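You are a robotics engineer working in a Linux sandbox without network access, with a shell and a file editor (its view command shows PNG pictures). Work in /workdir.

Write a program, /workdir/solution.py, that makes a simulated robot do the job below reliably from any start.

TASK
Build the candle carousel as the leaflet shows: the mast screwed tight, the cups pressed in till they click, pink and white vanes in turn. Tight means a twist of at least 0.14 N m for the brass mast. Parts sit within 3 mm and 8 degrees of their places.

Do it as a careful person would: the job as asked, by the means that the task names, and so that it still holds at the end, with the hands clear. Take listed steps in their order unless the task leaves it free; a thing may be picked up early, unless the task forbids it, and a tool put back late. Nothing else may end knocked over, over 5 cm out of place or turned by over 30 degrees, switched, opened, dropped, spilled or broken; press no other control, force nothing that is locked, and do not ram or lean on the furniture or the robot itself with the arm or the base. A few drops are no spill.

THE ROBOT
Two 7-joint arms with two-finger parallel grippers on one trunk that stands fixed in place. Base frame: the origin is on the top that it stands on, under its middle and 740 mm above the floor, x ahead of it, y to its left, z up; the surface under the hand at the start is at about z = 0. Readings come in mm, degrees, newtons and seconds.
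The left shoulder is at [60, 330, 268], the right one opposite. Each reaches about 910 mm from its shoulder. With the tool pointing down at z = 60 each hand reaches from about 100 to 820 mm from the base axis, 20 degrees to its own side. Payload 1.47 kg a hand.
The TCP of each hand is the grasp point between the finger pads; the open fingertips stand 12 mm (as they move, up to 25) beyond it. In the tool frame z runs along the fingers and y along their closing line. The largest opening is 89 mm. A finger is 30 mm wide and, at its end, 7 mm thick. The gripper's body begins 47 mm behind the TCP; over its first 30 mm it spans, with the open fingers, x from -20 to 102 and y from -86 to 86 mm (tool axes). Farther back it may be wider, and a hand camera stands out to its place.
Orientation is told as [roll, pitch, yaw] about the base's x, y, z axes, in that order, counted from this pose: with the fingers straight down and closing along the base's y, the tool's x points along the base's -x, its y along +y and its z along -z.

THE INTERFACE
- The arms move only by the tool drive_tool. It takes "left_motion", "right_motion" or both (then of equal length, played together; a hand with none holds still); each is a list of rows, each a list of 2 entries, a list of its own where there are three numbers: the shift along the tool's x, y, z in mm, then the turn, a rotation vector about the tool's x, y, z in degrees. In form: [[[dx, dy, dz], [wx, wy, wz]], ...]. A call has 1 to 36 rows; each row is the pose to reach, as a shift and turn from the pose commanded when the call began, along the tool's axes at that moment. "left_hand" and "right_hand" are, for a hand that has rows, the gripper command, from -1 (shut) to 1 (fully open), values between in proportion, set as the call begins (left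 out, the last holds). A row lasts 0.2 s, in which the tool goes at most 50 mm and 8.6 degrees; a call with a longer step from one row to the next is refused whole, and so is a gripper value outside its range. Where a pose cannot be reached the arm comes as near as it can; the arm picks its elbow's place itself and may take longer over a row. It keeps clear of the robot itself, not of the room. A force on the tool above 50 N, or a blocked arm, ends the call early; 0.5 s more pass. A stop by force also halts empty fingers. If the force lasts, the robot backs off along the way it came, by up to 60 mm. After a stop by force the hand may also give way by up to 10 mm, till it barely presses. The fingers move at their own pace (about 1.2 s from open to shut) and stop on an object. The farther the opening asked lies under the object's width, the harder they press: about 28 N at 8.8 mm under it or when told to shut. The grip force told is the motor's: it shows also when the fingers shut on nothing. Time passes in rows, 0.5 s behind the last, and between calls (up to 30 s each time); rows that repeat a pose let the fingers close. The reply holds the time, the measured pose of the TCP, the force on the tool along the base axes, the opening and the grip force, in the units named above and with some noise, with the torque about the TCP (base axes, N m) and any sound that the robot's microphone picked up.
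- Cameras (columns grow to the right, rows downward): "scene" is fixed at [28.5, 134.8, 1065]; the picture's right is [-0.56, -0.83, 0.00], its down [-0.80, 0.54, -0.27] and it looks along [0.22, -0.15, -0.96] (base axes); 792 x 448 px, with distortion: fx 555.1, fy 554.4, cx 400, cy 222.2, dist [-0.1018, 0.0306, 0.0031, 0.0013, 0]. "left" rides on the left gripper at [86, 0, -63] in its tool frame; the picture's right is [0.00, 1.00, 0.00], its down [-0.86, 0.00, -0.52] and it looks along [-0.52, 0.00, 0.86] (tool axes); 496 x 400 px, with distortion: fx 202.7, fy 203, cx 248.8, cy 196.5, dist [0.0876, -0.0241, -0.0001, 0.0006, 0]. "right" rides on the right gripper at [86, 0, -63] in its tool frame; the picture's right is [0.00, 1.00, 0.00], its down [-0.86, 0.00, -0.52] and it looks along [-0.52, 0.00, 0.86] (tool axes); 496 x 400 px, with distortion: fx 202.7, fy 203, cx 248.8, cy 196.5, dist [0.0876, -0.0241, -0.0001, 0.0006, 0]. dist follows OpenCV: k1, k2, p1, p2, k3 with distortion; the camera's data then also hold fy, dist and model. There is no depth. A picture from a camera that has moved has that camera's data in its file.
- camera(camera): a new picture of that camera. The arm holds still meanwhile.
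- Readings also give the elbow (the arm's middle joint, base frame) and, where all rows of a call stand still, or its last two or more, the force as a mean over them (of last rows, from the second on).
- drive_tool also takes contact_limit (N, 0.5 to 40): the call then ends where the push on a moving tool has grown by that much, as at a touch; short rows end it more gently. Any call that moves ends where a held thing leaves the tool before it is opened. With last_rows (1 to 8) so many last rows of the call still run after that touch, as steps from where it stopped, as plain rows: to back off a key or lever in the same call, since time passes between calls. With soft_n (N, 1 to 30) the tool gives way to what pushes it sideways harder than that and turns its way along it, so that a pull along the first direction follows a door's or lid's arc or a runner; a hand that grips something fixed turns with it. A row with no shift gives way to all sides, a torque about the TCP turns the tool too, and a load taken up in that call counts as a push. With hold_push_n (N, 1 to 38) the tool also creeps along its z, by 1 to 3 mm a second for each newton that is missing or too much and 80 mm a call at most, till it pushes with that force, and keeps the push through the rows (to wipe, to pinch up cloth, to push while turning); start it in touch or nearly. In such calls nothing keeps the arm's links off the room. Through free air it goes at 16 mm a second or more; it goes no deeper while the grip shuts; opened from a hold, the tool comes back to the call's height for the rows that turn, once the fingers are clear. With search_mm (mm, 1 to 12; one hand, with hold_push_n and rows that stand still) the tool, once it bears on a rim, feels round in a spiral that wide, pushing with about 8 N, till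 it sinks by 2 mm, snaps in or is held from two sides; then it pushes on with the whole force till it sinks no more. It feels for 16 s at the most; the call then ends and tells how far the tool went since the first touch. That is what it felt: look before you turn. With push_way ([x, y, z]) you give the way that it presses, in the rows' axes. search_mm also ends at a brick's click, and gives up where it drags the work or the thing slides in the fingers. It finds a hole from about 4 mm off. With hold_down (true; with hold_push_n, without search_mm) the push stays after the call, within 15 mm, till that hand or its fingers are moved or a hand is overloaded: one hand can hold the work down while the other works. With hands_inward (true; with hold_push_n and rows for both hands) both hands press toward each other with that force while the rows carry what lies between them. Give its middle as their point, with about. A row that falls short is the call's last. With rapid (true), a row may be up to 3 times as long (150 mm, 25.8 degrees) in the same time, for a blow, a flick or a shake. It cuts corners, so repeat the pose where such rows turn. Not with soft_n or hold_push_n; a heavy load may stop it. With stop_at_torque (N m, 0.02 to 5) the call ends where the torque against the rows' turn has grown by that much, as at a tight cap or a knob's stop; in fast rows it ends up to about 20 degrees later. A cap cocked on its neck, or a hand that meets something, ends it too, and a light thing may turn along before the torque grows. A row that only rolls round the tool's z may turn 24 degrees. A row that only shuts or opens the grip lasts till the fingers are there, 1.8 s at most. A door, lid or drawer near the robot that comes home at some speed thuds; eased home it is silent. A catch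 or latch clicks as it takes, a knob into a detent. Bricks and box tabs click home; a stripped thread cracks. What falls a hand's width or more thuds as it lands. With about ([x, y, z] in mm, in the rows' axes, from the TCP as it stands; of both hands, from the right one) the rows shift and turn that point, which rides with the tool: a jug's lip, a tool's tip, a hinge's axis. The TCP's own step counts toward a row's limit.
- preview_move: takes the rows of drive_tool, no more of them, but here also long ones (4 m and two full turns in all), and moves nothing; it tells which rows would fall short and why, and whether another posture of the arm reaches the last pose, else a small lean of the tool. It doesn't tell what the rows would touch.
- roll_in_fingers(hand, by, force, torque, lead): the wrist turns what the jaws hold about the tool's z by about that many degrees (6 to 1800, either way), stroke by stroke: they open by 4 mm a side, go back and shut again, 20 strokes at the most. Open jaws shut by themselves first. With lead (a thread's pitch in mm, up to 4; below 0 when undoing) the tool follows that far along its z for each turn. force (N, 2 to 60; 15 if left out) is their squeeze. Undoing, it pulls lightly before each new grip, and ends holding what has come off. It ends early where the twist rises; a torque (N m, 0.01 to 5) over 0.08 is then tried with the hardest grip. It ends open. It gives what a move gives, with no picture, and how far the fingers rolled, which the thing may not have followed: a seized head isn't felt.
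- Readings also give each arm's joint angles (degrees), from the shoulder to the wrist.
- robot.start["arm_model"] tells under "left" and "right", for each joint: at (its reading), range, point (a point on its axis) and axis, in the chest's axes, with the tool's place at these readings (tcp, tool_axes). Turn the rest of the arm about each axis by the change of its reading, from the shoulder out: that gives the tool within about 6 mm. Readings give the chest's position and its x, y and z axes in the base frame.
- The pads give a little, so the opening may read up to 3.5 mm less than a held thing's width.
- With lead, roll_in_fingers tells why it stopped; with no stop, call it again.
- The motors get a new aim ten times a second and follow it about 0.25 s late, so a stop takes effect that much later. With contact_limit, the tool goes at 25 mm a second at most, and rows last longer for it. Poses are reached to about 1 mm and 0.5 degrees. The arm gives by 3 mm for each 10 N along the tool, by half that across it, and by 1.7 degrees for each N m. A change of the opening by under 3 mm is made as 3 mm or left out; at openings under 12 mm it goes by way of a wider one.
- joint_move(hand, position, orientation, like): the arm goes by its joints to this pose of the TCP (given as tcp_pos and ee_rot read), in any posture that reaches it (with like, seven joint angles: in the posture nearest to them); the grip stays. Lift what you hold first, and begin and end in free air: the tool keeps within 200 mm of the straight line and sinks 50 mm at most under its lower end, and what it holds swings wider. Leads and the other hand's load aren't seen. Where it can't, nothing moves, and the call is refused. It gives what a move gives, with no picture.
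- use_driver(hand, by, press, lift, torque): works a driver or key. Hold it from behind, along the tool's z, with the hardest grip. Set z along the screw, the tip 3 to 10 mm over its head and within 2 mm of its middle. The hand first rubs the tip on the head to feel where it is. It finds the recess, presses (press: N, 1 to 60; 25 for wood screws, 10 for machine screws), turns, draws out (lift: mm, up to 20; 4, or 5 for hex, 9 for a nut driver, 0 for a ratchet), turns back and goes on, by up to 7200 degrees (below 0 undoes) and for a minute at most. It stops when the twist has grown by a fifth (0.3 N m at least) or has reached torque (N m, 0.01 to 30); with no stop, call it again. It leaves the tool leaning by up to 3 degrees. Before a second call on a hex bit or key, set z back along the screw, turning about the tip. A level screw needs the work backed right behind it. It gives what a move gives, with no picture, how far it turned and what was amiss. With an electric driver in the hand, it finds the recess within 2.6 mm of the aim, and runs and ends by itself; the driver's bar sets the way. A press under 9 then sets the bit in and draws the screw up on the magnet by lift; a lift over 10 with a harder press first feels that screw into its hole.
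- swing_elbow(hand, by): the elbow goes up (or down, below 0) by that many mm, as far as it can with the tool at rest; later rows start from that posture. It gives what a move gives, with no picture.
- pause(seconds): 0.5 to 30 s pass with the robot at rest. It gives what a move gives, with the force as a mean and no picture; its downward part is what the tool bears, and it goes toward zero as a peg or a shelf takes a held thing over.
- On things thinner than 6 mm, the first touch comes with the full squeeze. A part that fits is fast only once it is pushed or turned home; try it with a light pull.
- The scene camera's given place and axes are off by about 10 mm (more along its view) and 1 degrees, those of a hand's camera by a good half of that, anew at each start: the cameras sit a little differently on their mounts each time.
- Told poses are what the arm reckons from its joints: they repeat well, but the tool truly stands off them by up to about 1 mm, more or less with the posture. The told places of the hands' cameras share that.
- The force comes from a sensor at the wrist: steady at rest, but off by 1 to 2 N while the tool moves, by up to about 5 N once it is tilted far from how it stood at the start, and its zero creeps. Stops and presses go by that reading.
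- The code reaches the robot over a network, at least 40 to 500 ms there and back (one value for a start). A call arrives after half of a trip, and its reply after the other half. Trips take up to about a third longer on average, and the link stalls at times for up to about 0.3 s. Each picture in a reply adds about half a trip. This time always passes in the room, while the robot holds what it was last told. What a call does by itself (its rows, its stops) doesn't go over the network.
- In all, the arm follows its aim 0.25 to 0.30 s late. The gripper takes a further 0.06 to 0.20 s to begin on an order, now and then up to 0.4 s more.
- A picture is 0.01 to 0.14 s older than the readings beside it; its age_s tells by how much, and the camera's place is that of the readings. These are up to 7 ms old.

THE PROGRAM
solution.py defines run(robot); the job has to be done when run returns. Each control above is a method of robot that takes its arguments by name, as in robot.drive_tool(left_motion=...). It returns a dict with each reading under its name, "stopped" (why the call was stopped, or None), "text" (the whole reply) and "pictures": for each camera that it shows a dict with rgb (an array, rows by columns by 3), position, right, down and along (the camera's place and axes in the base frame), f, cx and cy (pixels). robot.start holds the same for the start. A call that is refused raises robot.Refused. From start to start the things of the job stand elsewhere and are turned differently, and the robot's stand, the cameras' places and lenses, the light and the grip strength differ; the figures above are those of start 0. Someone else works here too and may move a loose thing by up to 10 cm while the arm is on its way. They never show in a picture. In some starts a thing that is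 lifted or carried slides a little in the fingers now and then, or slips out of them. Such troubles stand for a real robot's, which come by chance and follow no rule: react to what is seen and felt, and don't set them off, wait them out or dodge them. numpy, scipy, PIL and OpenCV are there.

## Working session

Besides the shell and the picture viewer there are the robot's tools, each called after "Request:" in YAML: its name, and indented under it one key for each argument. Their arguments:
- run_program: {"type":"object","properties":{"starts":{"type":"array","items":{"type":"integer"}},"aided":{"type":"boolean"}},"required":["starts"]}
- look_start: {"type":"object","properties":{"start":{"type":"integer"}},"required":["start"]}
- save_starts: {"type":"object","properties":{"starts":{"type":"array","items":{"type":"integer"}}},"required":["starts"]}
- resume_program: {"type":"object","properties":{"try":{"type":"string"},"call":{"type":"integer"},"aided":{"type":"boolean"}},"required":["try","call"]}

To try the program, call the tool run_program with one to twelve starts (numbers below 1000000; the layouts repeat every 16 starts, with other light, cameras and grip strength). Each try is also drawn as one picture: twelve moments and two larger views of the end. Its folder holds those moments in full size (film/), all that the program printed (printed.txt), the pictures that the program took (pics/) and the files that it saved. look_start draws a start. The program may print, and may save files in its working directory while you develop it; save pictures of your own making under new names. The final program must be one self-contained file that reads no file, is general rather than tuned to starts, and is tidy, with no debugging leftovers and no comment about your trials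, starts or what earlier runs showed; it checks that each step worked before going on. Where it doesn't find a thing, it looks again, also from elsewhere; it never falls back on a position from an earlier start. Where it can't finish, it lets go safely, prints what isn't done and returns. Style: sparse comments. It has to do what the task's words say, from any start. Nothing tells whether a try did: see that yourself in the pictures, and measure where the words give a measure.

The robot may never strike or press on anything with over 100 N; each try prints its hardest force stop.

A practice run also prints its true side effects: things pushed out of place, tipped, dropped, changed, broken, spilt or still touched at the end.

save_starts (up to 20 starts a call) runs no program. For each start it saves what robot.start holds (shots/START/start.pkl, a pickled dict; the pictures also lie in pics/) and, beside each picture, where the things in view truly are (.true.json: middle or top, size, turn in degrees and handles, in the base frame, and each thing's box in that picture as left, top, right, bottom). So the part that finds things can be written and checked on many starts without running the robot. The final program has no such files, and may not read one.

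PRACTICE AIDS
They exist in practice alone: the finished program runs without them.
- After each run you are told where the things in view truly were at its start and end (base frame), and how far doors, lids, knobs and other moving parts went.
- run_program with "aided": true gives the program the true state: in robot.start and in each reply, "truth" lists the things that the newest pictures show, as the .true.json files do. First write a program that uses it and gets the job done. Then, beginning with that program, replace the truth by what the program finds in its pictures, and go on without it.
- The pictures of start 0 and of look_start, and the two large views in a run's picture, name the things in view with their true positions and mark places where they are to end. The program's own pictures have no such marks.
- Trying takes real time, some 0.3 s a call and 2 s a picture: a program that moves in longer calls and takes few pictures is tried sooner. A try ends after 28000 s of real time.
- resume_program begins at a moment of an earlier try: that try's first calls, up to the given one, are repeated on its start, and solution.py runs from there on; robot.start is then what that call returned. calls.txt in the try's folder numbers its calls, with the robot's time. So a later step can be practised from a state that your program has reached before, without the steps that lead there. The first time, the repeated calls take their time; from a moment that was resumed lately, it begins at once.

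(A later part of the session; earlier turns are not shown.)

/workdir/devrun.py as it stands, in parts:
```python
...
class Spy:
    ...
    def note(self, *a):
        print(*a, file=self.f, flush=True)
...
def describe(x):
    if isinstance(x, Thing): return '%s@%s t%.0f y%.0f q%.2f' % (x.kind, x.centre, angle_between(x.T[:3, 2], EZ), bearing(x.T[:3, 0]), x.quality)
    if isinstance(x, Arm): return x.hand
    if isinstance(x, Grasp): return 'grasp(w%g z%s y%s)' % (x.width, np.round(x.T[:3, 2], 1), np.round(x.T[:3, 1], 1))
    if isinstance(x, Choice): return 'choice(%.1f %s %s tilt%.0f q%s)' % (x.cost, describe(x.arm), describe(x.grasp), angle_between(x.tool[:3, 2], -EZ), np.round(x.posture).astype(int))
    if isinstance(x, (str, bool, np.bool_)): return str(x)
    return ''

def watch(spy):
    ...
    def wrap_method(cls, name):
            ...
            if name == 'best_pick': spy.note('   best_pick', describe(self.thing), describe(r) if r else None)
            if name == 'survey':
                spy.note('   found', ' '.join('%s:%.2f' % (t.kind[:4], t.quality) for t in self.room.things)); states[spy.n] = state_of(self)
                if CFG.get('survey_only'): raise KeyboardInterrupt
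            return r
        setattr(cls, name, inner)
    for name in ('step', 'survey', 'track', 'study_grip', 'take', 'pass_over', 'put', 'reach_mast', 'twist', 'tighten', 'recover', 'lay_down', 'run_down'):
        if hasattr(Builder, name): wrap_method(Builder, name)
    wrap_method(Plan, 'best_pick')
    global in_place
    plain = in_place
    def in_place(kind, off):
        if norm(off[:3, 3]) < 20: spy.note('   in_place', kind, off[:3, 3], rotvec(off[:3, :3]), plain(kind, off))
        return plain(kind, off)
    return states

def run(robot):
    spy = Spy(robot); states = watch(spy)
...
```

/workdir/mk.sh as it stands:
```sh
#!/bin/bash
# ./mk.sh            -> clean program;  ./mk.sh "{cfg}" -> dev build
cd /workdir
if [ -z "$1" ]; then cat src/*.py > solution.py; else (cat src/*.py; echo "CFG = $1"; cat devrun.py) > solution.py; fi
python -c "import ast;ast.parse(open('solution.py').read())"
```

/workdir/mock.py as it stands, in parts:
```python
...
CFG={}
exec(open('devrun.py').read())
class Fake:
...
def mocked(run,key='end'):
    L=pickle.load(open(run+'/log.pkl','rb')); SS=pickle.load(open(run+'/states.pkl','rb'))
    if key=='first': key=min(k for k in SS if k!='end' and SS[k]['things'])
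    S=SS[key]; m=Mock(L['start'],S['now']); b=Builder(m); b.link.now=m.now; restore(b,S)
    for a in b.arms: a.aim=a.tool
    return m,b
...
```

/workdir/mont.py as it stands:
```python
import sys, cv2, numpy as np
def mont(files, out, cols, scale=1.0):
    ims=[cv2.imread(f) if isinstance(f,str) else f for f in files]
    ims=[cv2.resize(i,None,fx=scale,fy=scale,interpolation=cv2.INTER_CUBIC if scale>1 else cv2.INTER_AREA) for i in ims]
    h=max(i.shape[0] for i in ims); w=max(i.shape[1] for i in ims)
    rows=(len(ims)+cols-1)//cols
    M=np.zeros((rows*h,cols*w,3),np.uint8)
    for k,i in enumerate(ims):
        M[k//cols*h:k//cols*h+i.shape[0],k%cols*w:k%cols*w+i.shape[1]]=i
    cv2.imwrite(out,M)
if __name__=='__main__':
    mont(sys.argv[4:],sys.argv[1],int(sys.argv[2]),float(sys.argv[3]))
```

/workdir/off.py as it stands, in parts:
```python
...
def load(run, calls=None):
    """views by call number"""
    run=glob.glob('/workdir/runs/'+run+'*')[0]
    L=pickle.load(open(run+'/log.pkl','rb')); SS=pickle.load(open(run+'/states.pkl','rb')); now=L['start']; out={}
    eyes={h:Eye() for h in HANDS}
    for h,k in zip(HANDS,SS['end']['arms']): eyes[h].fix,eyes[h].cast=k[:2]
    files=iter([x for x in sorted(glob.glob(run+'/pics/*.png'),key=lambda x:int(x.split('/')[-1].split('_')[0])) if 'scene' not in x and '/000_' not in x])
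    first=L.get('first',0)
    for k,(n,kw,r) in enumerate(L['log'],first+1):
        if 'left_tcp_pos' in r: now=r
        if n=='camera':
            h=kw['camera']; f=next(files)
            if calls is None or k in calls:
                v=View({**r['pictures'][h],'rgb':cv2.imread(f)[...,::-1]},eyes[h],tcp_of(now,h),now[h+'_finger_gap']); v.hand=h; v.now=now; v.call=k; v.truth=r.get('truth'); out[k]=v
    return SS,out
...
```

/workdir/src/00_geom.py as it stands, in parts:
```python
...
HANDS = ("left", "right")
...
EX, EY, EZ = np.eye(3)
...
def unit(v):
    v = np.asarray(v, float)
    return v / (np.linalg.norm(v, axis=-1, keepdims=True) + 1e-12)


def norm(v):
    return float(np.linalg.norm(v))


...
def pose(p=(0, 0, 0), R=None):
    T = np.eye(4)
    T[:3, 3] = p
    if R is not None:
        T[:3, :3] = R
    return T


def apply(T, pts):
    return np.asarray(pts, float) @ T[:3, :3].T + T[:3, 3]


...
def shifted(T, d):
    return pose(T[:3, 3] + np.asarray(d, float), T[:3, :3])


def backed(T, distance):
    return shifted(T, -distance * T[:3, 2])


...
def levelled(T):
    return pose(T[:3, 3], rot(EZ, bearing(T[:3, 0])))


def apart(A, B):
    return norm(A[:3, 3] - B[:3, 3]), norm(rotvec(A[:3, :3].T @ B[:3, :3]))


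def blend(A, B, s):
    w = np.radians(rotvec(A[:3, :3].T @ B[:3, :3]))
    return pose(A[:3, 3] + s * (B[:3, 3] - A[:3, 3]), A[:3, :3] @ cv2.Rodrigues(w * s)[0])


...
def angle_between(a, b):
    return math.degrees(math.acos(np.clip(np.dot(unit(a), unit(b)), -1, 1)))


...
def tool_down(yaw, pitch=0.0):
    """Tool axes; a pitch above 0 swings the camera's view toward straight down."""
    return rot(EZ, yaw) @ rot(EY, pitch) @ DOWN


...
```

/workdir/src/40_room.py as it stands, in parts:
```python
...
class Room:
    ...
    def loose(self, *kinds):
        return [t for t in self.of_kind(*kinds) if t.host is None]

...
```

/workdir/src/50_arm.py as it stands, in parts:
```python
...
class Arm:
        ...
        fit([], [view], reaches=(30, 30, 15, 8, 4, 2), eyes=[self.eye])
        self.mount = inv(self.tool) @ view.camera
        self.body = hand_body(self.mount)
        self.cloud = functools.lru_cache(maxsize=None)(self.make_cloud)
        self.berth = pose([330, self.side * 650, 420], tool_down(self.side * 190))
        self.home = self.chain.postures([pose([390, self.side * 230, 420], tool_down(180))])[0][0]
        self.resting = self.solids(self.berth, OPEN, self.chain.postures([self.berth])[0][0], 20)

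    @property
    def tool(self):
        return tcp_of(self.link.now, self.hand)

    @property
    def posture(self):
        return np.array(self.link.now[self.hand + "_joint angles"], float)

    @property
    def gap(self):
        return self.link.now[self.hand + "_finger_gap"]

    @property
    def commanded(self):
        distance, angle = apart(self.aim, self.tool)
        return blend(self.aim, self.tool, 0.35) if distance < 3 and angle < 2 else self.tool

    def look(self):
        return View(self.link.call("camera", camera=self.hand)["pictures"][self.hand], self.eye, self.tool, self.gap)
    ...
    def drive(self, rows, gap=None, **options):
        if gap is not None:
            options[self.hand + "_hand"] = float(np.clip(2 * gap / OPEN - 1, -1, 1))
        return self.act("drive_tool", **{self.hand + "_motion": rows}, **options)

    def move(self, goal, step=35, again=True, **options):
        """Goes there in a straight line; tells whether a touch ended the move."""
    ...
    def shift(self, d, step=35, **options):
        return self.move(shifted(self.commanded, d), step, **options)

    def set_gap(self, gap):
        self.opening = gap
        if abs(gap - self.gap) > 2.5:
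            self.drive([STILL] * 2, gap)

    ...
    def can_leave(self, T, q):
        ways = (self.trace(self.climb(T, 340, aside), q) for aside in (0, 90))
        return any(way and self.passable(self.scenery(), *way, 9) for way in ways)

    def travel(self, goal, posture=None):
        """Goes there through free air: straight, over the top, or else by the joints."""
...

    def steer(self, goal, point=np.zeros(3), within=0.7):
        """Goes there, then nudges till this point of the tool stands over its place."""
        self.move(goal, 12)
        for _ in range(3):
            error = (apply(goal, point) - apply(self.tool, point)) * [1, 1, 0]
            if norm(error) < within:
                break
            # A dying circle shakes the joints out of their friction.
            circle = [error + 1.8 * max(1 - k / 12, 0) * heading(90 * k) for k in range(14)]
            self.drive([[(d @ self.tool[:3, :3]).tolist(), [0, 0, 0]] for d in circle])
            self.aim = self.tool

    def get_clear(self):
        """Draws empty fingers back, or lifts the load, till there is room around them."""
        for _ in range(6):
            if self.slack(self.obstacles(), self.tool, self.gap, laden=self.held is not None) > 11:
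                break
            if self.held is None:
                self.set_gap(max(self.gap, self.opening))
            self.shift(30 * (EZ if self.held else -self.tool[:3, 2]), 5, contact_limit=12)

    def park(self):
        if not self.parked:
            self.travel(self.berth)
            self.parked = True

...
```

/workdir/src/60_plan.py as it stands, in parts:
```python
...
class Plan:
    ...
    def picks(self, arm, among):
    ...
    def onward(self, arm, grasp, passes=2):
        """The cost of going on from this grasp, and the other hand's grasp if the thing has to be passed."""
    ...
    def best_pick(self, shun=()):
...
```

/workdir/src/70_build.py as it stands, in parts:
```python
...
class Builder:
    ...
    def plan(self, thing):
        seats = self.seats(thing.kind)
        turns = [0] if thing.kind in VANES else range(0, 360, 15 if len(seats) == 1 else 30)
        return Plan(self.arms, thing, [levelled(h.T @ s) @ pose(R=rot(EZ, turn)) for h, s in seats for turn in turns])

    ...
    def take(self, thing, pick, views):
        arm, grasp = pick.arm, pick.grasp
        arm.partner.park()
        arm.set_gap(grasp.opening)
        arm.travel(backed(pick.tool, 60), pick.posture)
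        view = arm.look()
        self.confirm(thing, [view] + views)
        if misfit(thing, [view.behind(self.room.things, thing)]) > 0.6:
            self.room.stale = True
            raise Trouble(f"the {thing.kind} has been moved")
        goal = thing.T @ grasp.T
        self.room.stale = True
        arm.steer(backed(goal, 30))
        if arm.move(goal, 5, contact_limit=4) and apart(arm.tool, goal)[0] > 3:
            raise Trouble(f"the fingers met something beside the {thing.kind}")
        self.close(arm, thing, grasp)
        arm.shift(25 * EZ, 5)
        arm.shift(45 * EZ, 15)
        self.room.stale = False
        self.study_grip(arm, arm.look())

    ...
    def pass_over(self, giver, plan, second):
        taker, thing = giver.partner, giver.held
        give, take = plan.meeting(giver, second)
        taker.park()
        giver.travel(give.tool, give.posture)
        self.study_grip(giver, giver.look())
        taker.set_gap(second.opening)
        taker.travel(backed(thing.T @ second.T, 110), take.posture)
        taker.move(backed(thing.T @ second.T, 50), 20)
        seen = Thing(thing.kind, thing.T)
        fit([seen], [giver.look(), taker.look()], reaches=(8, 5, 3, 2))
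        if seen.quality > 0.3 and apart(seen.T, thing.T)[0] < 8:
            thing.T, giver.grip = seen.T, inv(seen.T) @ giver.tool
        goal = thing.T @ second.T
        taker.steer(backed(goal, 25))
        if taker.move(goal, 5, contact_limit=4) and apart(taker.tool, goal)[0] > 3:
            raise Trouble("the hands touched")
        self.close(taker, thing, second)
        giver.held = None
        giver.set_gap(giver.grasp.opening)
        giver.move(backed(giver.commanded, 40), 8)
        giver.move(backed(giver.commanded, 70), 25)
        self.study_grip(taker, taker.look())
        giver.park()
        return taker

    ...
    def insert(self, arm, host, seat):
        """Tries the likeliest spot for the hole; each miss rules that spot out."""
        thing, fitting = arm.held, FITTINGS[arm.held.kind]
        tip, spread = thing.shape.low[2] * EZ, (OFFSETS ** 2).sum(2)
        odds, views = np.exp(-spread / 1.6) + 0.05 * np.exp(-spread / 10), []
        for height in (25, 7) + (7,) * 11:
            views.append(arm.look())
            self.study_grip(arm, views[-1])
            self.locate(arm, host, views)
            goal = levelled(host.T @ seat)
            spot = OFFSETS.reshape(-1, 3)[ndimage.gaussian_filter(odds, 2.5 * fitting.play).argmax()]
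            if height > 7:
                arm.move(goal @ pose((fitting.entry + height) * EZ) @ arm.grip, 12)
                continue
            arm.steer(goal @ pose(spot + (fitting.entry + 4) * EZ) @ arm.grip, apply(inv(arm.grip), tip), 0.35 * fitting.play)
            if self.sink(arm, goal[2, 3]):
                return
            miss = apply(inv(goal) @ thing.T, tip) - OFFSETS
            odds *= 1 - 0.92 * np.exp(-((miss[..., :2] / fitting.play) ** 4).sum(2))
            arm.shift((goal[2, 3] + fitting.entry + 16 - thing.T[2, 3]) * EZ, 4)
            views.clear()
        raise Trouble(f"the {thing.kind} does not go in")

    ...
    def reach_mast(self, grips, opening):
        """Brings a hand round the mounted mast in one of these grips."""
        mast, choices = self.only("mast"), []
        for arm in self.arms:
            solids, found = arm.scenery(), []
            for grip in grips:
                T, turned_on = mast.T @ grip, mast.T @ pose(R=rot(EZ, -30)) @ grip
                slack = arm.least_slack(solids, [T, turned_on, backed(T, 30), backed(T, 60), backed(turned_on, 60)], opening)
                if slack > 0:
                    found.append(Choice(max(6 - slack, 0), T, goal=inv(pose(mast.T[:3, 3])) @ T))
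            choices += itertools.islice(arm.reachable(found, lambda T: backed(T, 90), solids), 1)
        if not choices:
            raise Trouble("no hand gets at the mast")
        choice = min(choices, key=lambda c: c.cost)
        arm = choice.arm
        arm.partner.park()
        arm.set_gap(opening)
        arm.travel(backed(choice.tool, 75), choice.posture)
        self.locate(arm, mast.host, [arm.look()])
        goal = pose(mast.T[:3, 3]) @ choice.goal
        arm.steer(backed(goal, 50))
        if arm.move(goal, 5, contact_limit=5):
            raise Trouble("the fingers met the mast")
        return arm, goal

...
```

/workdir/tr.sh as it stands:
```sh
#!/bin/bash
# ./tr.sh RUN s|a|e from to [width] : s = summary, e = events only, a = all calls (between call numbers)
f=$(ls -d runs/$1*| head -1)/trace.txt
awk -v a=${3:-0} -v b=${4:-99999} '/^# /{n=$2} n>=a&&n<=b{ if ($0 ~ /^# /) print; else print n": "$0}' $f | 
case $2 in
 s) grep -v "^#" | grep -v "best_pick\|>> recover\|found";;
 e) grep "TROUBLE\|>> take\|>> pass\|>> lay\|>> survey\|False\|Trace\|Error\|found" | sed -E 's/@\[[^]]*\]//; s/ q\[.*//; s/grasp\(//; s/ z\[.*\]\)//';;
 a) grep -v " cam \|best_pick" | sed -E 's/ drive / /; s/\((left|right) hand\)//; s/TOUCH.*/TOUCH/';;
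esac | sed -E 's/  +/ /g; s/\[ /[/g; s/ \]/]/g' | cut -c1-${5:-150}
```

View /workdir/runs/026_start0/film.png

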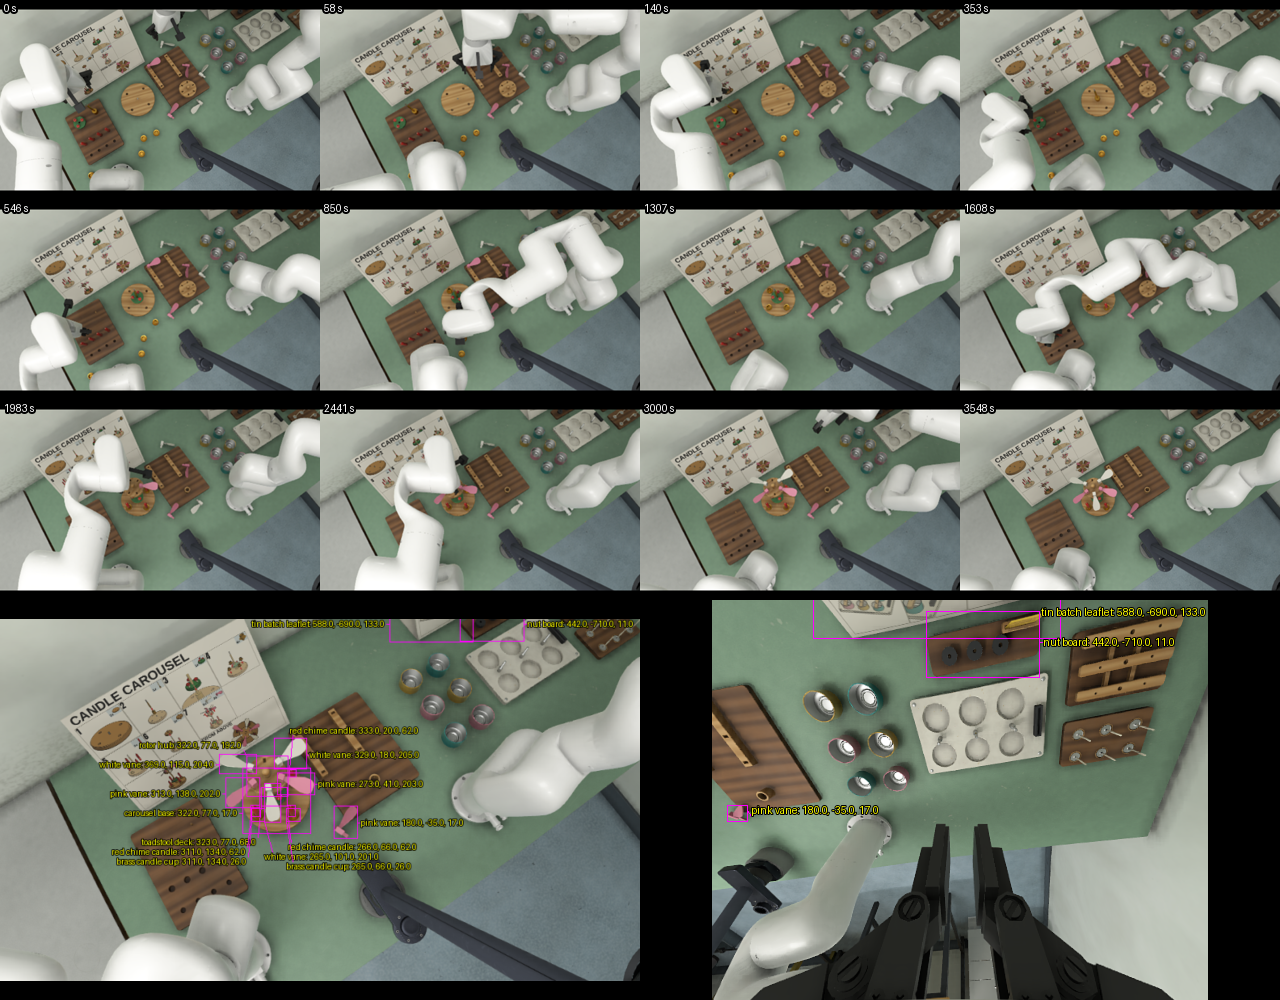

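```bash
cd /workdir && ./tr.sh 026 e 546 2000 110 | grep -v found; ./tr.sh 026 s 546 2000 110 | grep in_place
```

```text
591: >> take candle t0 y10 q0.62 choice(2.6 left w13 tilt0
629: >> take candle t0 y-4 q0.64 choice(2.5 left w13 tilt0
662: >> take candle t0 y1 q0.63 choice(3.3 left w13 tilt0
699: >> take candle t0 y10 q0.61 choice(2.9 right w13 tilt0
768: >> take hub t0 y30 q0.91 choice(1.7 right w16 tilt0
801: >> take pink vane t1 y-90 q0.85 choice(1.2 right w12 tilt1
853: >> take white vane t87 y-68 q0.81 choice(14.8 right w12 tilt16
863: >> pass_over right w12
960: >> take pink vane t89 y137 q0.84 choice(12.3 right w2 tilt33
969: !! TROUBLE in take the pink vane left the fingers
969: >> survey
1025: >> take pink vane t91 y156 q0.87 choice(12.9 right w12 tilt9
1034: >> pass_over right w12
1127: >> take white vane t73 y-138 q0.87 choice(13.7 right w12 tilt2
1136: >> pass_over right w12
1234: !! TROUBLE in put the white vane does not go in
1263: >> take pink vane t71 y-72 q0.85 choice(15.2 right w2 tilt48
1264: !! TROUBLE in take the right arm finds no free way
1270: >> take pink vane t71 y-72 q0.89 choice(20.2 right w2 tilt47
1271: !! TROUBLE in take the right arm finds no free way
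1277: >> take pink vane t71 y-72 q0.89 choice(21.4 right w2 tilt51
1278: !! TROUBLE in take the right arm finds no free way
1278: >> survey
1320: >> take pink vane t71 y-72 q0.88 choice(26.1 right w2 tilt47
1321: !! TROUBLE in take the right arm finds no free way
1325: >> take pink vane t71 y-72 q0.89 choice(26.7 right w2 tilt51
1326: !! TROUBLE in take the right arm finds no free way
1330: >> take pink vane t71 y-72 q0.88 choice(31.0 right w2 tilt47
1331: !! TROUBLE in take the right arm finds no free way
1331: >> survey
1393: >> take white vane t73 y101 q0.84 choice(20.1 left w2 tilt50
1403: >> pass_over left w12
1437: >> survey
1494: >> take pink vane t71 y-73 q0.88 choice(15.2 right w2 tilt47
1495: !! TROUBLE in take the right arm finds no free way
1499: >> take pink vane t71 y-72 q0.88 choice(20.2 right w2 tilt47
1500: !! TROUBLE in take the right arm finds no free way
1500: >> survey
1543: >> take pink vane t71 y-72 q0.89 choice(21.3 right w2 tilt51
1544: !! TROUBLE in take the right arm finds no free way
1550: >> take pink vane t71 y-72 q0.89 choice(25.1 right w2 tilt47
1551: !! TROUBLE in take the right arm finds no free way
1557: >> take pink vane t71 y-72 q0.88 choice(25.7 right w2 tilt51
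1558: !! TROUBLE in take the right arm finds no free way
1558: >> survey
1600: >> take pink vane t71 y-72 q0.89 choice(30.2 right w2 tilt47
1601: !! TROUBLE in take the right arm finds no free way
622: in_place candle [0.3 -0.8 -1.] [0. 0. -0.] True
657: in_place candle [0.4 -0.5 -1.2] [0. 0. 0.] True
693: in_place candle [0.2 -0.3 -1.3] [-0. -0. 0.] True
761: in_place candle [0.4 -0.1 -0.8] [-0. 0. -0.] True
796: in_place hub [1. -0.7 0.4] [-0.9 -1.2 0.1] True
848: in_place pink vane [1.1 -0.4 0.1] [0.2 3.8 1.] True
953: in_place white vane [0.9 -0.1 0.1] [-0.4 2.2 0.9] True
1121: in_place pink vane [0.7 -0.2 0.9] [-0.9 1.3 0.1] True
1251: in_place white vane [1.3 -0.3 -1.4] [-1.3 3.2 0.3] True
1437: in_place white vane [0.3 0.1 1.7] [0.9 2.8 0.1] True
```

```bash
cd /workdir && ./tr.sh 026 a 1136 1251 125 | grep -v "^# [0-9]* [LR] \(2\|3\|4\|5\|6\) t" | cut -c1-125 | head -90
```

```text
1136: grip [0.6 0. -0.] [-0. -0. 0.] chg 0.5/0.0 q0.66 TRUE [0. 0.1 -0.4] t73 y-138
1136: >> pass_over right grasp(w12 z[-0. -0. -1.] y[0. 1. 0.])
# 1137 R 17 t2506 [429.8 -130.5 274.] [-12 21 -156] F [-1.2 -0.1 0.4] g 12.9
# 1138 R 17 t2510 [363.8 -93.3 447.8] [-41 -29 113] F [-1.3 -0.1 0.1] g 12.9
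1139: grip [0.6 0. -0.] [-0. -0. 0.] chg 0.0/0.0 q0.00 TRUE [-0. 0.3 -0.5] t49 y0
# 1140 L 2 left_ha=-0.48 t2512 [328.9 649.6 420.1] [0 0 -170] F [-1. 0.5 -0.1] g 22.7
# 1141 L 16 t2516 [313.6 332.7 477.6] [-24 4 88] F [-1.1 0.3 -0.4] g 23.2
# 1142 L 16 t2520 [298.9 16.7 536.3] [-36 -35 0] F [-0.6 0.5 -0.1] g 22.7
# 1147 L 6 contact=4 t2526 [350.6 -48.1 464.] [-36 -35 0] F [-1. 0.5 -0.2] g 22.7
# 1148 L 3 left_ha=-1.0 t2528 [350.7 -47.3 463.8] [-36 -35 0] F [-0.3 2. -0.1] g 12.0
# 1149 R 2 right_h=-0.48 t2530 [363.7 -93.7 447.7] [-41 -29 112] F [-1.4 0.1 0.5] g 22.7
1152: grip [-0. -0.3 -0.3] [0.2 0.1 -0.3] chg 0.3/0.4 q0.00 TRUE [-0. -0.7 -0.5] t49 y0
# 1154 R joint 0 t2539 [330.3 -650. 419.8] [0 0 170] F [-1.3 0.2 0.5] g 22.7
1154: >> put left choice(2.6 left tilt0 q[34 -16 11 131 4 65 149])
# 1155 L 23 t2545 [339.9 1.5 381.7] [0 24 137] F [-1.3 0.4 0.2] g 12.0
# 1156 L 23 t2550 [329.5 50.8 298.4] [0 0 -74] F [-1.3 0.5 0.1] g 12.0
1157: grip [-0. -0.3 -0.2] [0.2 0.1 -0.3] chg 0.1/0.0 q0.37 TRUE [-1.1 0.5 -0.8] t0 y-75
1157: track hub@[321.2 77.7 191.7] t3 y45 q0.61 True TRUE [0.8 0.3 0.3] t2 y-75
1159: grip [-0. -0.3 -0.4] [0.2 0.1 -0.3] chg 0.2/0.0 q0.40 TRUE [-0.7 0.1 -0.7] t0 y-75
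1159: track hub@[321.4 78. 191.7] t2 y45 q0.63 True TRUE [0.6 0. 0.3] t2 y-75
# 1161 L 14 t2558 [328.8 49.6 257.6] [0 0 -74] F [-1.2 0.2 0.1] g 12.0
# 1162 L 14 t2561 [328.6 51.1 257.7] [0 0 -74] F [-1.4 0.3 0.1] g 12.0
# 1163 L 14 t2565 [329.1 50.9 258.1] [0 0 -74] F [-1.4 -0.1 0.1] g 12.0
# 1164 L 16 contact=3 t2567 [329.5 49.9 251.7] [0 0 -74] F [-1. -0.5 0.6] g 12.0 stopped in row 7 : TOUCH
1166: grip [-0. -0.3 -0.3] [0.2 0.1 -0.3] chg 0.0/0.0 q0.36 TRUE [-0.4 0.6 -0.1] t1 y-75
1166: track hub@[321. 78.1 191.7] t2 y45 q0.61 True TRUE [1. -0.1 0.3] t2 y-75
# 1168 L 14 t2574 [326.9 51. 257.4] [0 0 -75] F [-1.1 0.3 0.] g 12.0
# 1169 L 14 t2578 [327.5 50.5 257.7] [0 0 -75] F [-1.4 0.2 -0.1] g 12.0
# 1170 L 14 t2582 [328.5 51.4 257.6] [0 0 -75] F [-1.2 0.2 0.1] g 12.0
# 1171 L 16 contact=3 t2584 [327.5 50.7 252.5] [0 0 -75] F [-1.2 0.1 0.4] g 12.0 stopped in row 7 : TOUCH
1173: grip [-0. -0.3 -0.1] [0.2 0.1 -0.3] chg 0.2/0.0 q0.31 TRUE [-0.5 0.7 -0.9] t0 y-75
1173: track hub@[321.3 76.9 191.7] t2 y45 q0.60 True TRUE [0.7 0.1 0.3] t0 y-75
# 1175 L 15 contact=3 t2590 [329.7 49.4 250.9] [0 0 -74] F [-1. -0.5 0.8] g 12.0 stopped in row 7 : TOUCH
1177: grip [-0. -0.3 -0.1] [0.2 0.1 -0.3] chg 0.0/0.0 q0.38 TRUE [-0.6 0.2 -0.3] t0 y-75
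1177: track hub@[321. 78. 191.7] t2 y45 q0.62 True TRUE [1. -1. 0.3] t2 y-75
# 1179 L 14 t2597 [328.5 51.6 257.3] [0 0 -75] F [-1.2 0.1 -0.1] g 12.0
# 1180 L 14 t2601 [328.7 51.6 257.] [0 0 -75] F [-1.1 0. -0.1] g 12.0
# 1181 L 14 t2604 [328.8 51.4 257.6] [0 0 -75] F [-1.1 0.1 0.1] g 12.0
# 1182 L 16 contact=3 t2606 [328.8 50.4 252.3] [-1 0 -75] F [-1.4 -0.1 0.7] g 12.0 stopped in row 6 : TOUCH
1184: grip [-0. -0.3 -0.2] [0.2 0.1 -0.3] chg 0.1/0.0 q0.34 TRUE [-0.6 0. -0.8] t1 y-75
1184: track hub@[321.2 77.4 191.7] t2 y45 q0.63 True TRUE [0.8 -0.4 0.3] t1 y-75
# 1186 L 14 t2614 [326.5 49.6 256.5] [0 0 -75] F [-1.2 0. -0.2] g 12.0
# 1187 L 14 t2617 [326.7 49.4 256.7] [0 0 -75] F [-1.1 0.1 -0.2] g 12.0
# 1188 L 14 t2621 [327.4 49.4 256.6] [0 0 -75] F [-1.3 -0.4 0.2] g 12.0
# 1189 L 15 contact=3 t2623 [328.3 48.4 250.9] [0 0 -75] F [-0.8 -0.3 0.8] g 12.0 stopped in row 7 : TOUCH
1191: grip [-0. -0.3 -0.3] [0.2 0.1 -0.3] chg 0.1/0.0 q0.32 TRUE [-0.9 0.7 -0.2] t0 y-75
1191: track hub@[320.6 77.1 191.7] t2 y44 q0.62 True TRUE [1.4 -0.1 0.3] t2 y-77
# 1193 L 14 t2630 [325.1 49.7 256.1] [0 0 -76] F [-1.3 0.1 0.2] g 12.0
# 1194 L 14 t2634 [325.6 48.7 256.2] [0 0 -76] F [-1.4 0.1 -0.1] g 12.0
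# 1195 L 14 t2638 [326.1 49.7 256.8] [0 0 -76] F [-1.3 0.3 0.2] g 12.0
# 1196 L 16 contact=3 t2640 [327. 48.6 251.2] [0 0 -76] F [-1.2 -0.7 0.8] g 12.0 stopped in row 7 : TOUCH
1198: grip [0.1 -0.3 0.2] [0.2 0.1 -0.3] chg 0.5/0.0 q0.32 TRUE [-0.2 0.2 -1.2] t0 y-77
1198: track hub@[320.7 77.4 191.7] t3 y42 q0.63 True TRUE [1.3 -0.4 0.3] t2 y-79
# 1200 L 14 t2647 [324.8 49.5 256.3] [0 0 -78] F [-1.3 0.1 -0.1] g 12.0
# 1201 L 16 contact=3 t2649 [325.5 49.2 251.8] [0 0 -78] F [-1.1 -0.4 0.7] g 12.0 stopped in row 6 : TOUCH
1203: grip [0. -0.3 -0.1] [0.2 0.1 -0.3] chg 0.3/0.0 q0.22 TRUE [-1. 0.6 -0.3] t0 y-79
1203: track hub@[320.8 77.7 191.7] t3 y39 q0.62 True TRUE [1.2 -0.7 0.3] t2 y-81
# 1205 L 14 t2656 [325.2 49.6 256.9] [0 1 -80] F [-1.2 0. 0.1] g 12.0
# 1206 L 14 t2660 [324.3 50.5 256.4] [0 1 -80] F [-1.2 -0.2 0.3] g 12.0
# 1207 L 14 t2664 [324.4 50.1 256.9] [0 1 -80] F [-1.3 -0.1 0.2] g 12.0
# 1208 L 16 contact=3 t2666 [324.1 49.7 252.2] [0 0 -80] F [-1.5 0.1 0.8] g 12.0 stopped in row 6 : TOUCH
1210: grip [0. -0.3 0.1] [0.2 0.1 -0.3] chg 0.2/0.0 q0.21 TRUE [-0.6 0.4 -0.9] t0 y-81
1210: track hub@[321. 77.2 191.7] t3 y40 q0.63 True TRUE [1. -0.2 0.3] t1 y-81
# 1212 L 14 t2673 [325.6 50.5 255.9] [0 0 -80] F [-1.3 0. 0.1] g 12.0
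# 1213 L 14 t2677 [326.1 49.7 256.] [0 0 -80] F [-1.4 0.1 0.1] g 12.0
# 1214 L 14 t2680 [326.6 51. 255.8] [0 0 -80] F [-1.4 0. 0.2] g 12.0
# 1215 L 15 contact=3 t2682 [326.6 50.8 252.3] [0 0 -80] F [-1.6 0.1 1.] g 12.0 stopped in row 6 : TOUCH
1217: grip [-1.5 -0.2 -0.5] [0.2 1.2 -0.3] chg 1.6/1.2 q0.28 TRUE [0.3 -0.4 -1.] t0 y-81
1217: track hub@[321.3 77.4 191.7] t3 y39 q0.63 True TRUE [0.7 -0.4 0.3] t0 y-81
# 1219 L 15 contact=3 t2688 [324.4 47.2 252.1] [0 1 -80] F [-1.3 -0.2 1.1] g 12.0 stopped in row 6 : TOUCH
1221: grip [-1.1 -0.3 0.4] [0.2 0.8 -0.3] chg 0.9/0.4 q0.22 TRUE [-0.5 -0.2 -1.5] t1 y-81
1221: track hub@[321.4 77.1 191.7] t2 y40 q0.60 True TRUE [0.6 -0.1 0.3] t0 y-81
# 1223 L 14 t2695 [325.8 49.3 255.5] [0 1 -80] F [-1.5 -0.1 0.4] g 12.0
# 1224 L 14 t2699 [326.5 49.6 255.5] [0 1 -80] F [-1.5 0. 0.3] g 12.0
# 1225 L 14 t2702 [326.3 49.4 255.7] [0 1 -80] F [-1.3 0. 0.3] g 12.0
# 1226 L 15 contact=3 t2704 [326.6 47.7 250.8] [0 1 -80] F [-1.2 -0.6 1.1] g 12.0 stopped in row 6 : TOUCH
1228: grip [-1.2 -0.3 0.3] [0.2 0.8 -0.3] chg 0.1/0.0 q0.21 TRUE [-0.5 -0.1 -1.2] t0 y-81
1228: track hub@[321.2 78.4 191.7] t2 y39 q0.60 True TRUE [0.8 -0.4 0.3] t2 y-81
# 1230 L 14 t2712 [325.4 51.4 256.1] [0 0 -80] F [-1.5 -0.2 0.4] g 12.0
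# 1231 L 14 t2715 [325.5 50.5 256.2] [0 0 -80] F [-1.4 -0.1 0.5] g 12.0
# 1232 L 14 t2719 [325.4 50.7 255.9] [0 0 -80] F [-1.3 -0.3 0.3] g 12.0
# 1233 L 15 contact=3 t2721 [325.6 49.9 252.5] [0 0 -80] F [-1.4 -0.9 1.] g 12.0 stopped in row 5 : TOUCH
1234: !! TROUBLE in put the white vane does not go in
1234: >> recover
1234: ==== step at call 1234 mount a white vane cpu 97
1234: >> put left choice(2.1 left tilt1 q[40 -16 6 131 2 65 145])
# 1236 L joint 0 t2727 [325.8 49.5 340.] [0 1 -80] F [-1.5 -0.2 0.5] g 12.0
1238: grip [-1.2 -0.3 0.1] [0.2 0.8 -0.3] chg 0.2/0.0 q0.49 TRUE [-0.7 -0.3 -1.7] t0 y-81
1238: track hub@[321.3 77.8 191.7] t3 y39 q0.61 True TRUE [0.7 0.2 0.3] t2 y-81
1240: grip [-1.2 -0.3 0.2] [0.2 0.8 -0.3] chg 0.1/0.0 q0.28 TRUE [-0.3 0. -1.6] t0 y-81
```

```bash
cd /workdir && cat why.py; grep -c "contact=3" runs/026*/trace.txt; awk '/>> put/{if(n)print k,n; k=$3" "NR; n=0} /contact=3/{n++} END{print k,n}' runs/026*/trace.txt | tr '\n' ';'
```

```text
def why(self, goal, posture=None):
    postures = self.chain.postures([goal])[0][:1] if posture is None else [posture]
    start, solids = self.tool, self.obstacles()
    print('WHY', self.hand, start[:3,3], np.round(self.posture), '->', goal[:3,3], np.round(postures))
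    lowest = min(start[2, 3], goal[2, 3])
    heights=(0,200,340,400)
    def worst(poses, Q):
        sp=[self.slack(solids, T, self.gap, q, self.held is not None) for T,q in zip(poses,Q)]
        k=int(np.argmin(sp)); T,q=poses[k],Q[k]
        return 'k%d/%d sp%.0f (ends %.0f %.0f) hand%.0f links%s at%s'%(k,len(sp),sp[k],sp[0],sp[-1],self.slack(solids,T,self.gap),np.round(self.room.clearance(solids,self.joints(q),88)-LINK_RADII),np.round(T[:3,3]))
    for posture, height in itertools.product(postures, heights):
        rise, fall = self.climb(start, height), self.climb(goal, height)
        way = self.trace(rise + fall[::-1], self.posture)
        print(' h',height, 'no trace' if not way else 'dq%.0f %s'%(np.abs(way[1][-1] - posture).max(), worst(*way)))
        if height>330:
            up=self.trace(rise, self.posture); down=self.trace(fall, posture)
            if up and down:
                arc = np.linspace(up[1][-1], down[1][-1], 30); swept = list(self.chain.forward(arc)[0])
                print('   swing',worst(up[0] + swept + [shifted(T, -40 * EZ) for T in swept] + down[0][::-1],np.concatenate([up[1], arc, arc, down[1][::-1]])))
            else: print('   up',bool(up),'down',bool(down))
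_ot=Arm.travel
def _travel(s,g,p=None):
    try: return _ot(s,g,p)
    except Trouble:
        why(s,g,p); raise
if os.environ.get('WHY'): Arm.travel=_travel
52
left 66 1;left 117 2;left 165 1;right 215 8;right 308 2;right 359 4;left 449 10;left 666 10;left 805 12;left 915 1;right 1168 1;
```

```bash
cd /workdir && cat > t31.py <<'E'
exec(open('off.py').read())
L=pickle.load(open(glob.glob('runs/'+sys.argv[1]+'*')[0]+'/log.pkl','rb')); prev=None
for k,(n,kw,r) in enumerate(L['log'],L['first']+1):
    if n=='drive_tool' and kw.get('contact_limit')==3:
        h=[h for h in HANDS if norm(np.subtract(r[h+'_tcp_pos'],prev[h+'_tcp_pos']))>1.5]
        if h:
            h=h[0]; d=np.subtract(r[h+'_tcp_pos'],prev[h+'_tcp_pos']); sh=np.array([60,330*(1 if h=='left' else -1),0]); out=unit((np.array(r[h+'_tcp_pos'])-sh)*[1,1,0])
            print('%d%s out%.1f side%.1f dz%.0f;'%(k,h[0],d@out,d@np.cross(EZ,out),d[2]),end=' ')
    if 'left_tcp_pos' in r: prev=r
E
python t31.py 026
```

```text
610l out0.4 side0.9 dz-16; 646l out-0.2 side0.1 dz-4; 648l out-0.1 side0.2 dz-8; 681l out0.5 side-0.2 dz-14; 714r out-0.3 side0.9 dz-5; 719r out-0.1 side1.1 dz-6; 725r out0.2 side0.9 dz-4; 733r out-0.3 side0.9 dz-4; 740r out0.3 side0.1 dz-3; 786r out-0.5 side0.3 dz-10; 788r out-0.3 side-0.2 dz-14; 822r out-0.1 side-0.1 dz-6; 829r out-0.2 side0.1 dz-5; 833r out-0.4 side-0.1 dz-5; 839r out-0.3 side-0.1 dz-18; 889l out-0.2 side0.7 dz-6; 893l out0.3 side0.1 dz-6; 900l out-0.0 side0.4 dz-6; 907l out-0.0 side1.0 dz-6; 914l out0.2 side0.3 dz-6; 921l out0.2 side0.3 dz-4; 926l out0.8 side0.6 dz-5; 933l out0.3 side0.4 dz-6; 937l out0.7 side0.4 dz-5; 944l out0.3 side0.4 dz-18; 1059l out0.2 side-0.1 dz-4; 1065l out0.0 side0.3 dz-5; 1072l out0.0 side0.3 dz-4; 1076l out-0.4 side-0.1 dz-5; 1082l out-0.3 side0.2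 dz-5; 1089l out0.1 side0.1 dz-4; 1093l out0.4 side0.1 dz-4; 1100l out-0.1 side-0.1 dz-4; 1105l out0.1 side0.1 dz-4; 1112l out0.7 side-0.3 dz-19; 1164l out1.0 side-0.4 dz-6; 1171l out-0.2 side-1.2 dz-5; 1175l out1.4 side-0.3 dz-6; 1182l out0.7 side-0.7 dz-5; 1189l out1.3 side-0.0 dz-6; 1196l out1.4 side-0.1 dz-6; 1201l out0.7 side0.3 dz-4; 1208l out0.1 side-0.5 dz-5; 1215l out0.1 side-0.1 dz-4; 1219l out0.6 side0.2 dz-4; 1226l out1.4 side-0.9 dz-5; 1233l out0.7 side-0.4 dz-3; 1242l out1.2 side-0.3 dz-18; 1428r out0.7 side0.0 dz-15; 
```

```bash
cd /workdir && cat > e1.py <<'E'
arm=b.arms[0]; arm.partner.park()
T=pose([329,50,330],tool_down(-75)); arm.travel(T)
out=unit((T[:3,3]-arm.chain.shoulder)*[1,1,0]); side=np.cross(EZ,out); A=np.array([out,side,EZ])
def go(d,n=2,**k):
    arm.drive([[(np.array(d)@A@arm.tool[:3,:3]*min(1,(i+1)/max(1,n-1))).tolist(),[0,0,0]] for i in range(n)],**k)
    return A@(arm.tool[:3,3]-T[:3,3])
f=lambda v:'(%.1f %.1f %.1f)'%tuple(v)
print('still',*[f(go([0,0,0])) for _ in range(3)])
for name,d in (('side',[0,.5,0]),('out',[.5,0,0]),('z',[0,0,-1.5])):
    print(name,*[f(go(np.array(d)*s)) for s in [1]*6+[-1]*6])
for k in range(3):
    print('down',f(go([0,0,-3],3,contact_limit=3)),f(go([0,0,-3],3,contact_limit=3)),f(go([0,0,-6],5,contact_limit=3)),f(go([0,0,0])),'up',f(go([0,0,12],4)))
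E
./mk.sh "{'try':'024_start0','call':546,'exp':'e1.py'}"
```

```text
(no output)
```

Request:
resume_program:
  try: "024_start0"
  call: 546

```text
start 0: the program ran to its end; ended at 1384 s after 60 calls; force stops 0; side effects: none; picture: runs/027_start0/film.png
truly, at the start (base frame, mm): carousel base middle [322.0, 78.0, 17.0], turned -104.0 degrees; toadstool deck middle [377.0, 364.0, 28.0], turned -92.0 degrees; red chime candle middle [276.0, 389.0, 39.0], turned -92.0 degrees; red chime candle middle [274.0, 349.0, 39.0], turned -92.0 degrees; red chime candle middle [273.0, 309.0, 39.0], turned -92.0 degrees; red chime candle middle [272.0, 269.0, 39.0], turned -92.0 degrees; rotor hub middle [229.0, -141.0, 46.0], turned -90.0 degrees; pink vane middle [429.0, -81.0, 31.0], turned -90.0 degrees; white vane middle [146.0, -131.0, 8.0], turned 101.0 degrees; pink vane middle [180.0, -35.0, 17.0], turned -72.0 degrees; white vane middle [263.0, -276.0, 15.0], turned -69.0 degrees; pink vane middle [317.0, -192.0, 24.0], turned 138.0 degrees; white vane middle [485.0, -201.0, 8.0], turned -138.0 degrees; brass mast middle [380.0, 276.0, 92.0], turned -92.0 degrees; brass candle cup middle [100.0, 198.0, 13.0], turned -85.0 degrees; brass candle cup middle [142.0, 436.0, 13.0], turned 97.0 degrees
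truly, at the end (base frame, mm): carousel base middle [321.0, 77.0, 17.0], turned -123.0 degrees; toadstool deck middle [321.0, 77.0, 68.0], turned -167.0 degrees; red chime candle middle [275.0, 389.0, 39.0], turned -92.0 degrees; red chime candle middle [274.0, 350.0, 39.0], turned -92.0 degrees; red chime candle middle [273.0, 310.0, 39.0], turned -92.0 degrees; red chime candle middle [272.0, 270.0, 39.0], turned -92.0 degrees; rotor hub middle [229.0, -141.0, 46.0], turned -90.0 degrees; pink vane middle [429.0, -81.0, 31.0], turned -90.0 degrees; white vane middle [146.0, -131.0, 8.0], turned 101.0 degrees; pink vane middle [180.0, -35.0, 17.0], turned -72.0 degrees; white vane middle [263.0, -276.0, 15.0], turned -69.0 degrees; pink vane middle [317.0, -192.0, 24.0], turned 138.0 degrees; white vane middle [485.0, -201.0, 8.0], turned -138.0 degrees; brass mast middle [321.0, 77.0, 102.0], turned -39.0 degrees; brass candle cup middle [264.0, 65.0, 26.0], turned -167.0 degrees; brass candle cup middle [378.0, 88.0, 26.0], turned 99.0 degrees
still (-0.7 -0.0 0.1) (-0.7 -0.0 0.1) (-0.7 -0.0 0.1)
side (-0.7 -0.0 0.1) (0.2 1.2 0.2) (0.1 1.1 0.2) (-0.3 2.3 -0.1) (-0.3 2.2 0.0) (-0.3 2.2 0.0) (-0.3 2.2 0.0) (-0.3 2.2 0.0) (-0.0 1.1 -0.1) (0.0 1.2 -0.1) (0.0 1.2 -0.1) (0.4 0.1 0.1)
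out (0.3 0.2 0.1) (0.3 0.2 0.1) (1.4 0.5 0.0) (1.3 0.4 -0.1) (2.6 -0.3 0.1) (2.6 -0.3 0.0) (2.6 -0.3 0.0) (1.1 0.6 -0.4) (1.2 0.5 -0.4) (0.1 0.2 -0.5) (0.1 0.3 -0.5) (0.1 0.2 -0.5)
z (-0.0 0.1 -1.7) (-0.1 0.4 -3.0) (-0.1 -0.0 -4.7) (-0.1 0.1 -5.9) (-0.2 0.1 -8.0) (-0.2 0.1 -9.1) (-0.2 0.2 -8.0) (-0.0 0.1 -5.9) (-0.2 0.1 -5.1) (-0.3 0.3 -3.0) (-0.3 0.1 -2.1) (-0.3 -0.2 0.0)
down (-0.1 0.4 -2.8) (-0.3 -0.0 -5.9) (-0.5 0.2 -12.4) (-0.4 0.3 -12.3) up (-0.7 0.4 -0.1)
down (-0.3 -0.0 -3.5) (-0.1 0.3 -5.9) (-0.4 0.3 -12.6) (-0.3 0.4 -12.5) up (-0.4 0.3 -0.4)
down (-0.1 0.3 -3.0) (-0.3 -0.0 -5.8) (0.1 0.2 -11.7) (0.1 0.2 -11.6) up (-0.1 0.4 -0.3)
calls 606 pics 0 cpu 2 left 11
```

```bash
cd /workdir && python - <<'E'
def sub(f,a,b,n=1):
    s=open(f).read(); assert s.count(a)>=1,(f,a); open(f,'w').write(s.replace(a,b) if n==0 else s.replace(a,b,n))
f='src/50_arm.py'
sub(f,'''    @property
    def commanded(self):
        distance, angle = apart(self.aim, self.tool)
        return blend(self.aim, self.tool, 0.35) if distance < 3 and angle < 2 else self.tool
''','''    @property
    def meant(self):
        """The pose last aimed at, unless the tool has left it."""
        distance, angle = apart(self.aim, self.tool)
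        return self.aim if distance < 3 and angle < 2 else self.tool

    @property
    def commanded(self):
        """An estimate of the pose from which the robot counts the next rows."""
        return blend(self.meant, self.tool, 0.5)
''')
sub(f,'return self.move(shifted(self.commanded, d), step, **options)','return self.move(shifted(self.meant, d), step, **options)')
s=open(f).read()
a=s.index('    def steer('); b=s.index('    def get_clear(')
s=s[:a]+'''    def steer(self, goal, way, steps=2):
        """Comes in along that way in short steps, each of which takes out half of the error."""
        for k in range(steps, -1, -1):
            self.move(shifted(goal, -2.2 * k * way), 12)

    def withdraw(self, distance, step):
        self.move(backed(self.meant, distance), step)

'''+s[b:]
open(f,'w').write(s)
f='src/70_build.py'
s=open(f).read()
import re
s=re.sub(r'(\w+)\.move\(backed\(\w+\.commanded, (\d+)\), (\d+)\)',r'\1.withdraw(\2, \3)',s)
s=s.replace('arm.steer(backed(goal, 30))','arm.steer(backed(goal, 30), goal[:3, 2])').replace('taker.steer(backed(goal, 25))','taker.steer(backed(goal, 25), goal[:3, 2])').replace('arm.steer(backed(goal, 50))','arm.steer(backed(goal, 50), goal[:3, 2])')
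s=s.replace(''' @ arm.grip, apply(inv(arm.grip), tip), 0.35 * fitting.play)''',''' @ arm.grip, -EZ, 4)''')
s=s.replace('for height in (25, 7) + (7,) * 11:','for attempt in range(-1, 12):').replace('''            if height > 7:
                arm.move(goal @ pose((fitting.entry + height) * EZ) @ arm.grip, 12)''','''            if attempt < 0:
                arm.move(goal @ pose((fitting.entry + 20) * EZ) @ arm.grip, 12)''')
s=s.replace('fitting.entry + 16 - thing.T[2, 3]) * EZ, 4)','fitting.entry + 18 - thing.T[2, 3]) * EZ, 4)')
open(f,'w').write(s)
sub('devrun.py','''    wrap_method(Plan, 'best_pick')''','''    wrap_method(Plan, 'best_pick')
    ins, snk = Builder.insert, Builder.sink
    def insert(self, arm, host, seat):
        self._g = lambda: levelled(host.T @ seat); return ins(self, arm, host, seat)
    def sink(self, arm, level):
        tip = arm.held.shape.low[2] * EZ; a = apply(inv(self._g()) @ arm.aim @ inv(arm.grip), tip)
        r = snk(self, arm, level); off = inv(self._g()) @ arm.held.T
        spy.note('   sink', arm.held.kind, 'aim', a[:2], 'at', apply(off, tip) - tip, 'IN' if r else 'miss', 'cam', np.round((inv(self._g()) @ arm.tool)[:2, 0])); return r
    Builder.insert, Builder.sink = insert, sink''')
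E
grep -n "commanded" src/*.py | cut -c1-140; cat > t32.py <<'E'
import os; os.environ['WHY']='1'
exec(open('mock.py').read().split("if __name__")[0])
run=glob.glob('runs/'+sys.argv[1]+'*')[0]; SS=pickle.load(open(run+'/states.pkl','rb')); k=max(k for k in SS if k!='end' and k<=int(sys.argv[2])); print(k)
m,b=mocked(run,k)
for t in b.room.loose(*sys.argv[3].split(',')):
    p=b.plan(t)
    print(describe(t))
    for arm in b.arms:
        P=p.picks(arm,p.grasps); print(arm.hand,len(P),[('%g'%c.grasp.width,round(c.cost),round(angle_between(c.tool[:3,2],-EZ)),arm.can_leave(backed(c.tool,60),c.posture),round(min(99,p.onward(arm,c.grasp)[0]))) for c in P[:12]])
    pick=p.best_pick(); print(pick and describe(pick))
    if pick:
        pick.arm.partner.park(); pick.arm.set_gap(pick.grasp.opening)
        try: pick.arm.travel(backed(pick.tool,60),pick.posture); print('ok')
        except Trouble as e: print(e)
E
python t32.py 026 1264 "pink vane"
```

```text
src/50_arm.py:72:    def commanded(self):
src/50_arm.py:172:        poses = line(self.commanded, goal, step, min(7, step))
src/50_arm.py:174:            part, origin = poses[first:first + 35], self.commanded
1264
pink vane@[179.8 -35.8  16.6] t71 y-72 q0.85
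left 3 [('12', 6, 16, False, 17), ('12', 7, 16, False, 17), ('2', 13, 49, False, 8)]
right 8 [('12', 6, 16, False, 16), ('12', 6, 16, False, 16), ('2', 6, 48, True, 9), ('2', 7, 48, True, 9), ('2', 9, 52, False, 9), ('2', 9, 52, True, 9), ('2', 10, 52, False, 9), ('2', 11, 52, True, 9)]
choice(15.2 right grasp(w2 z[-0.3  0.8  0.5] y[ 0.   0.5 -0.9]) tilt48 q[113  25   5 170  77 -52 105])
WHY right [180.2 -22.9 115.8] [ 79. -17. -11. 154.  -4.  42. -18.] -> [135.1 -84.   86.9] [[113.  25.   5. 170.  77. -52. 105.]]
 h 0 no trace
 h 200 no trace
 h 340 no trace
   swing k37/98 sp-49 (ends 15 15) hand-2 links[ 30.  30.  30.  24.  34.  36.  36.  31. -49.   2.] at[104. 179. 470.]
 h 400 no trace
   swing k41/106 sp-51 (ends 15 15) hand5 links[ 30.  30.  30.  24.  34.  36.  36.  33. -51.   7.] at[117. 183. 572.]
the right arm finds no free way
```

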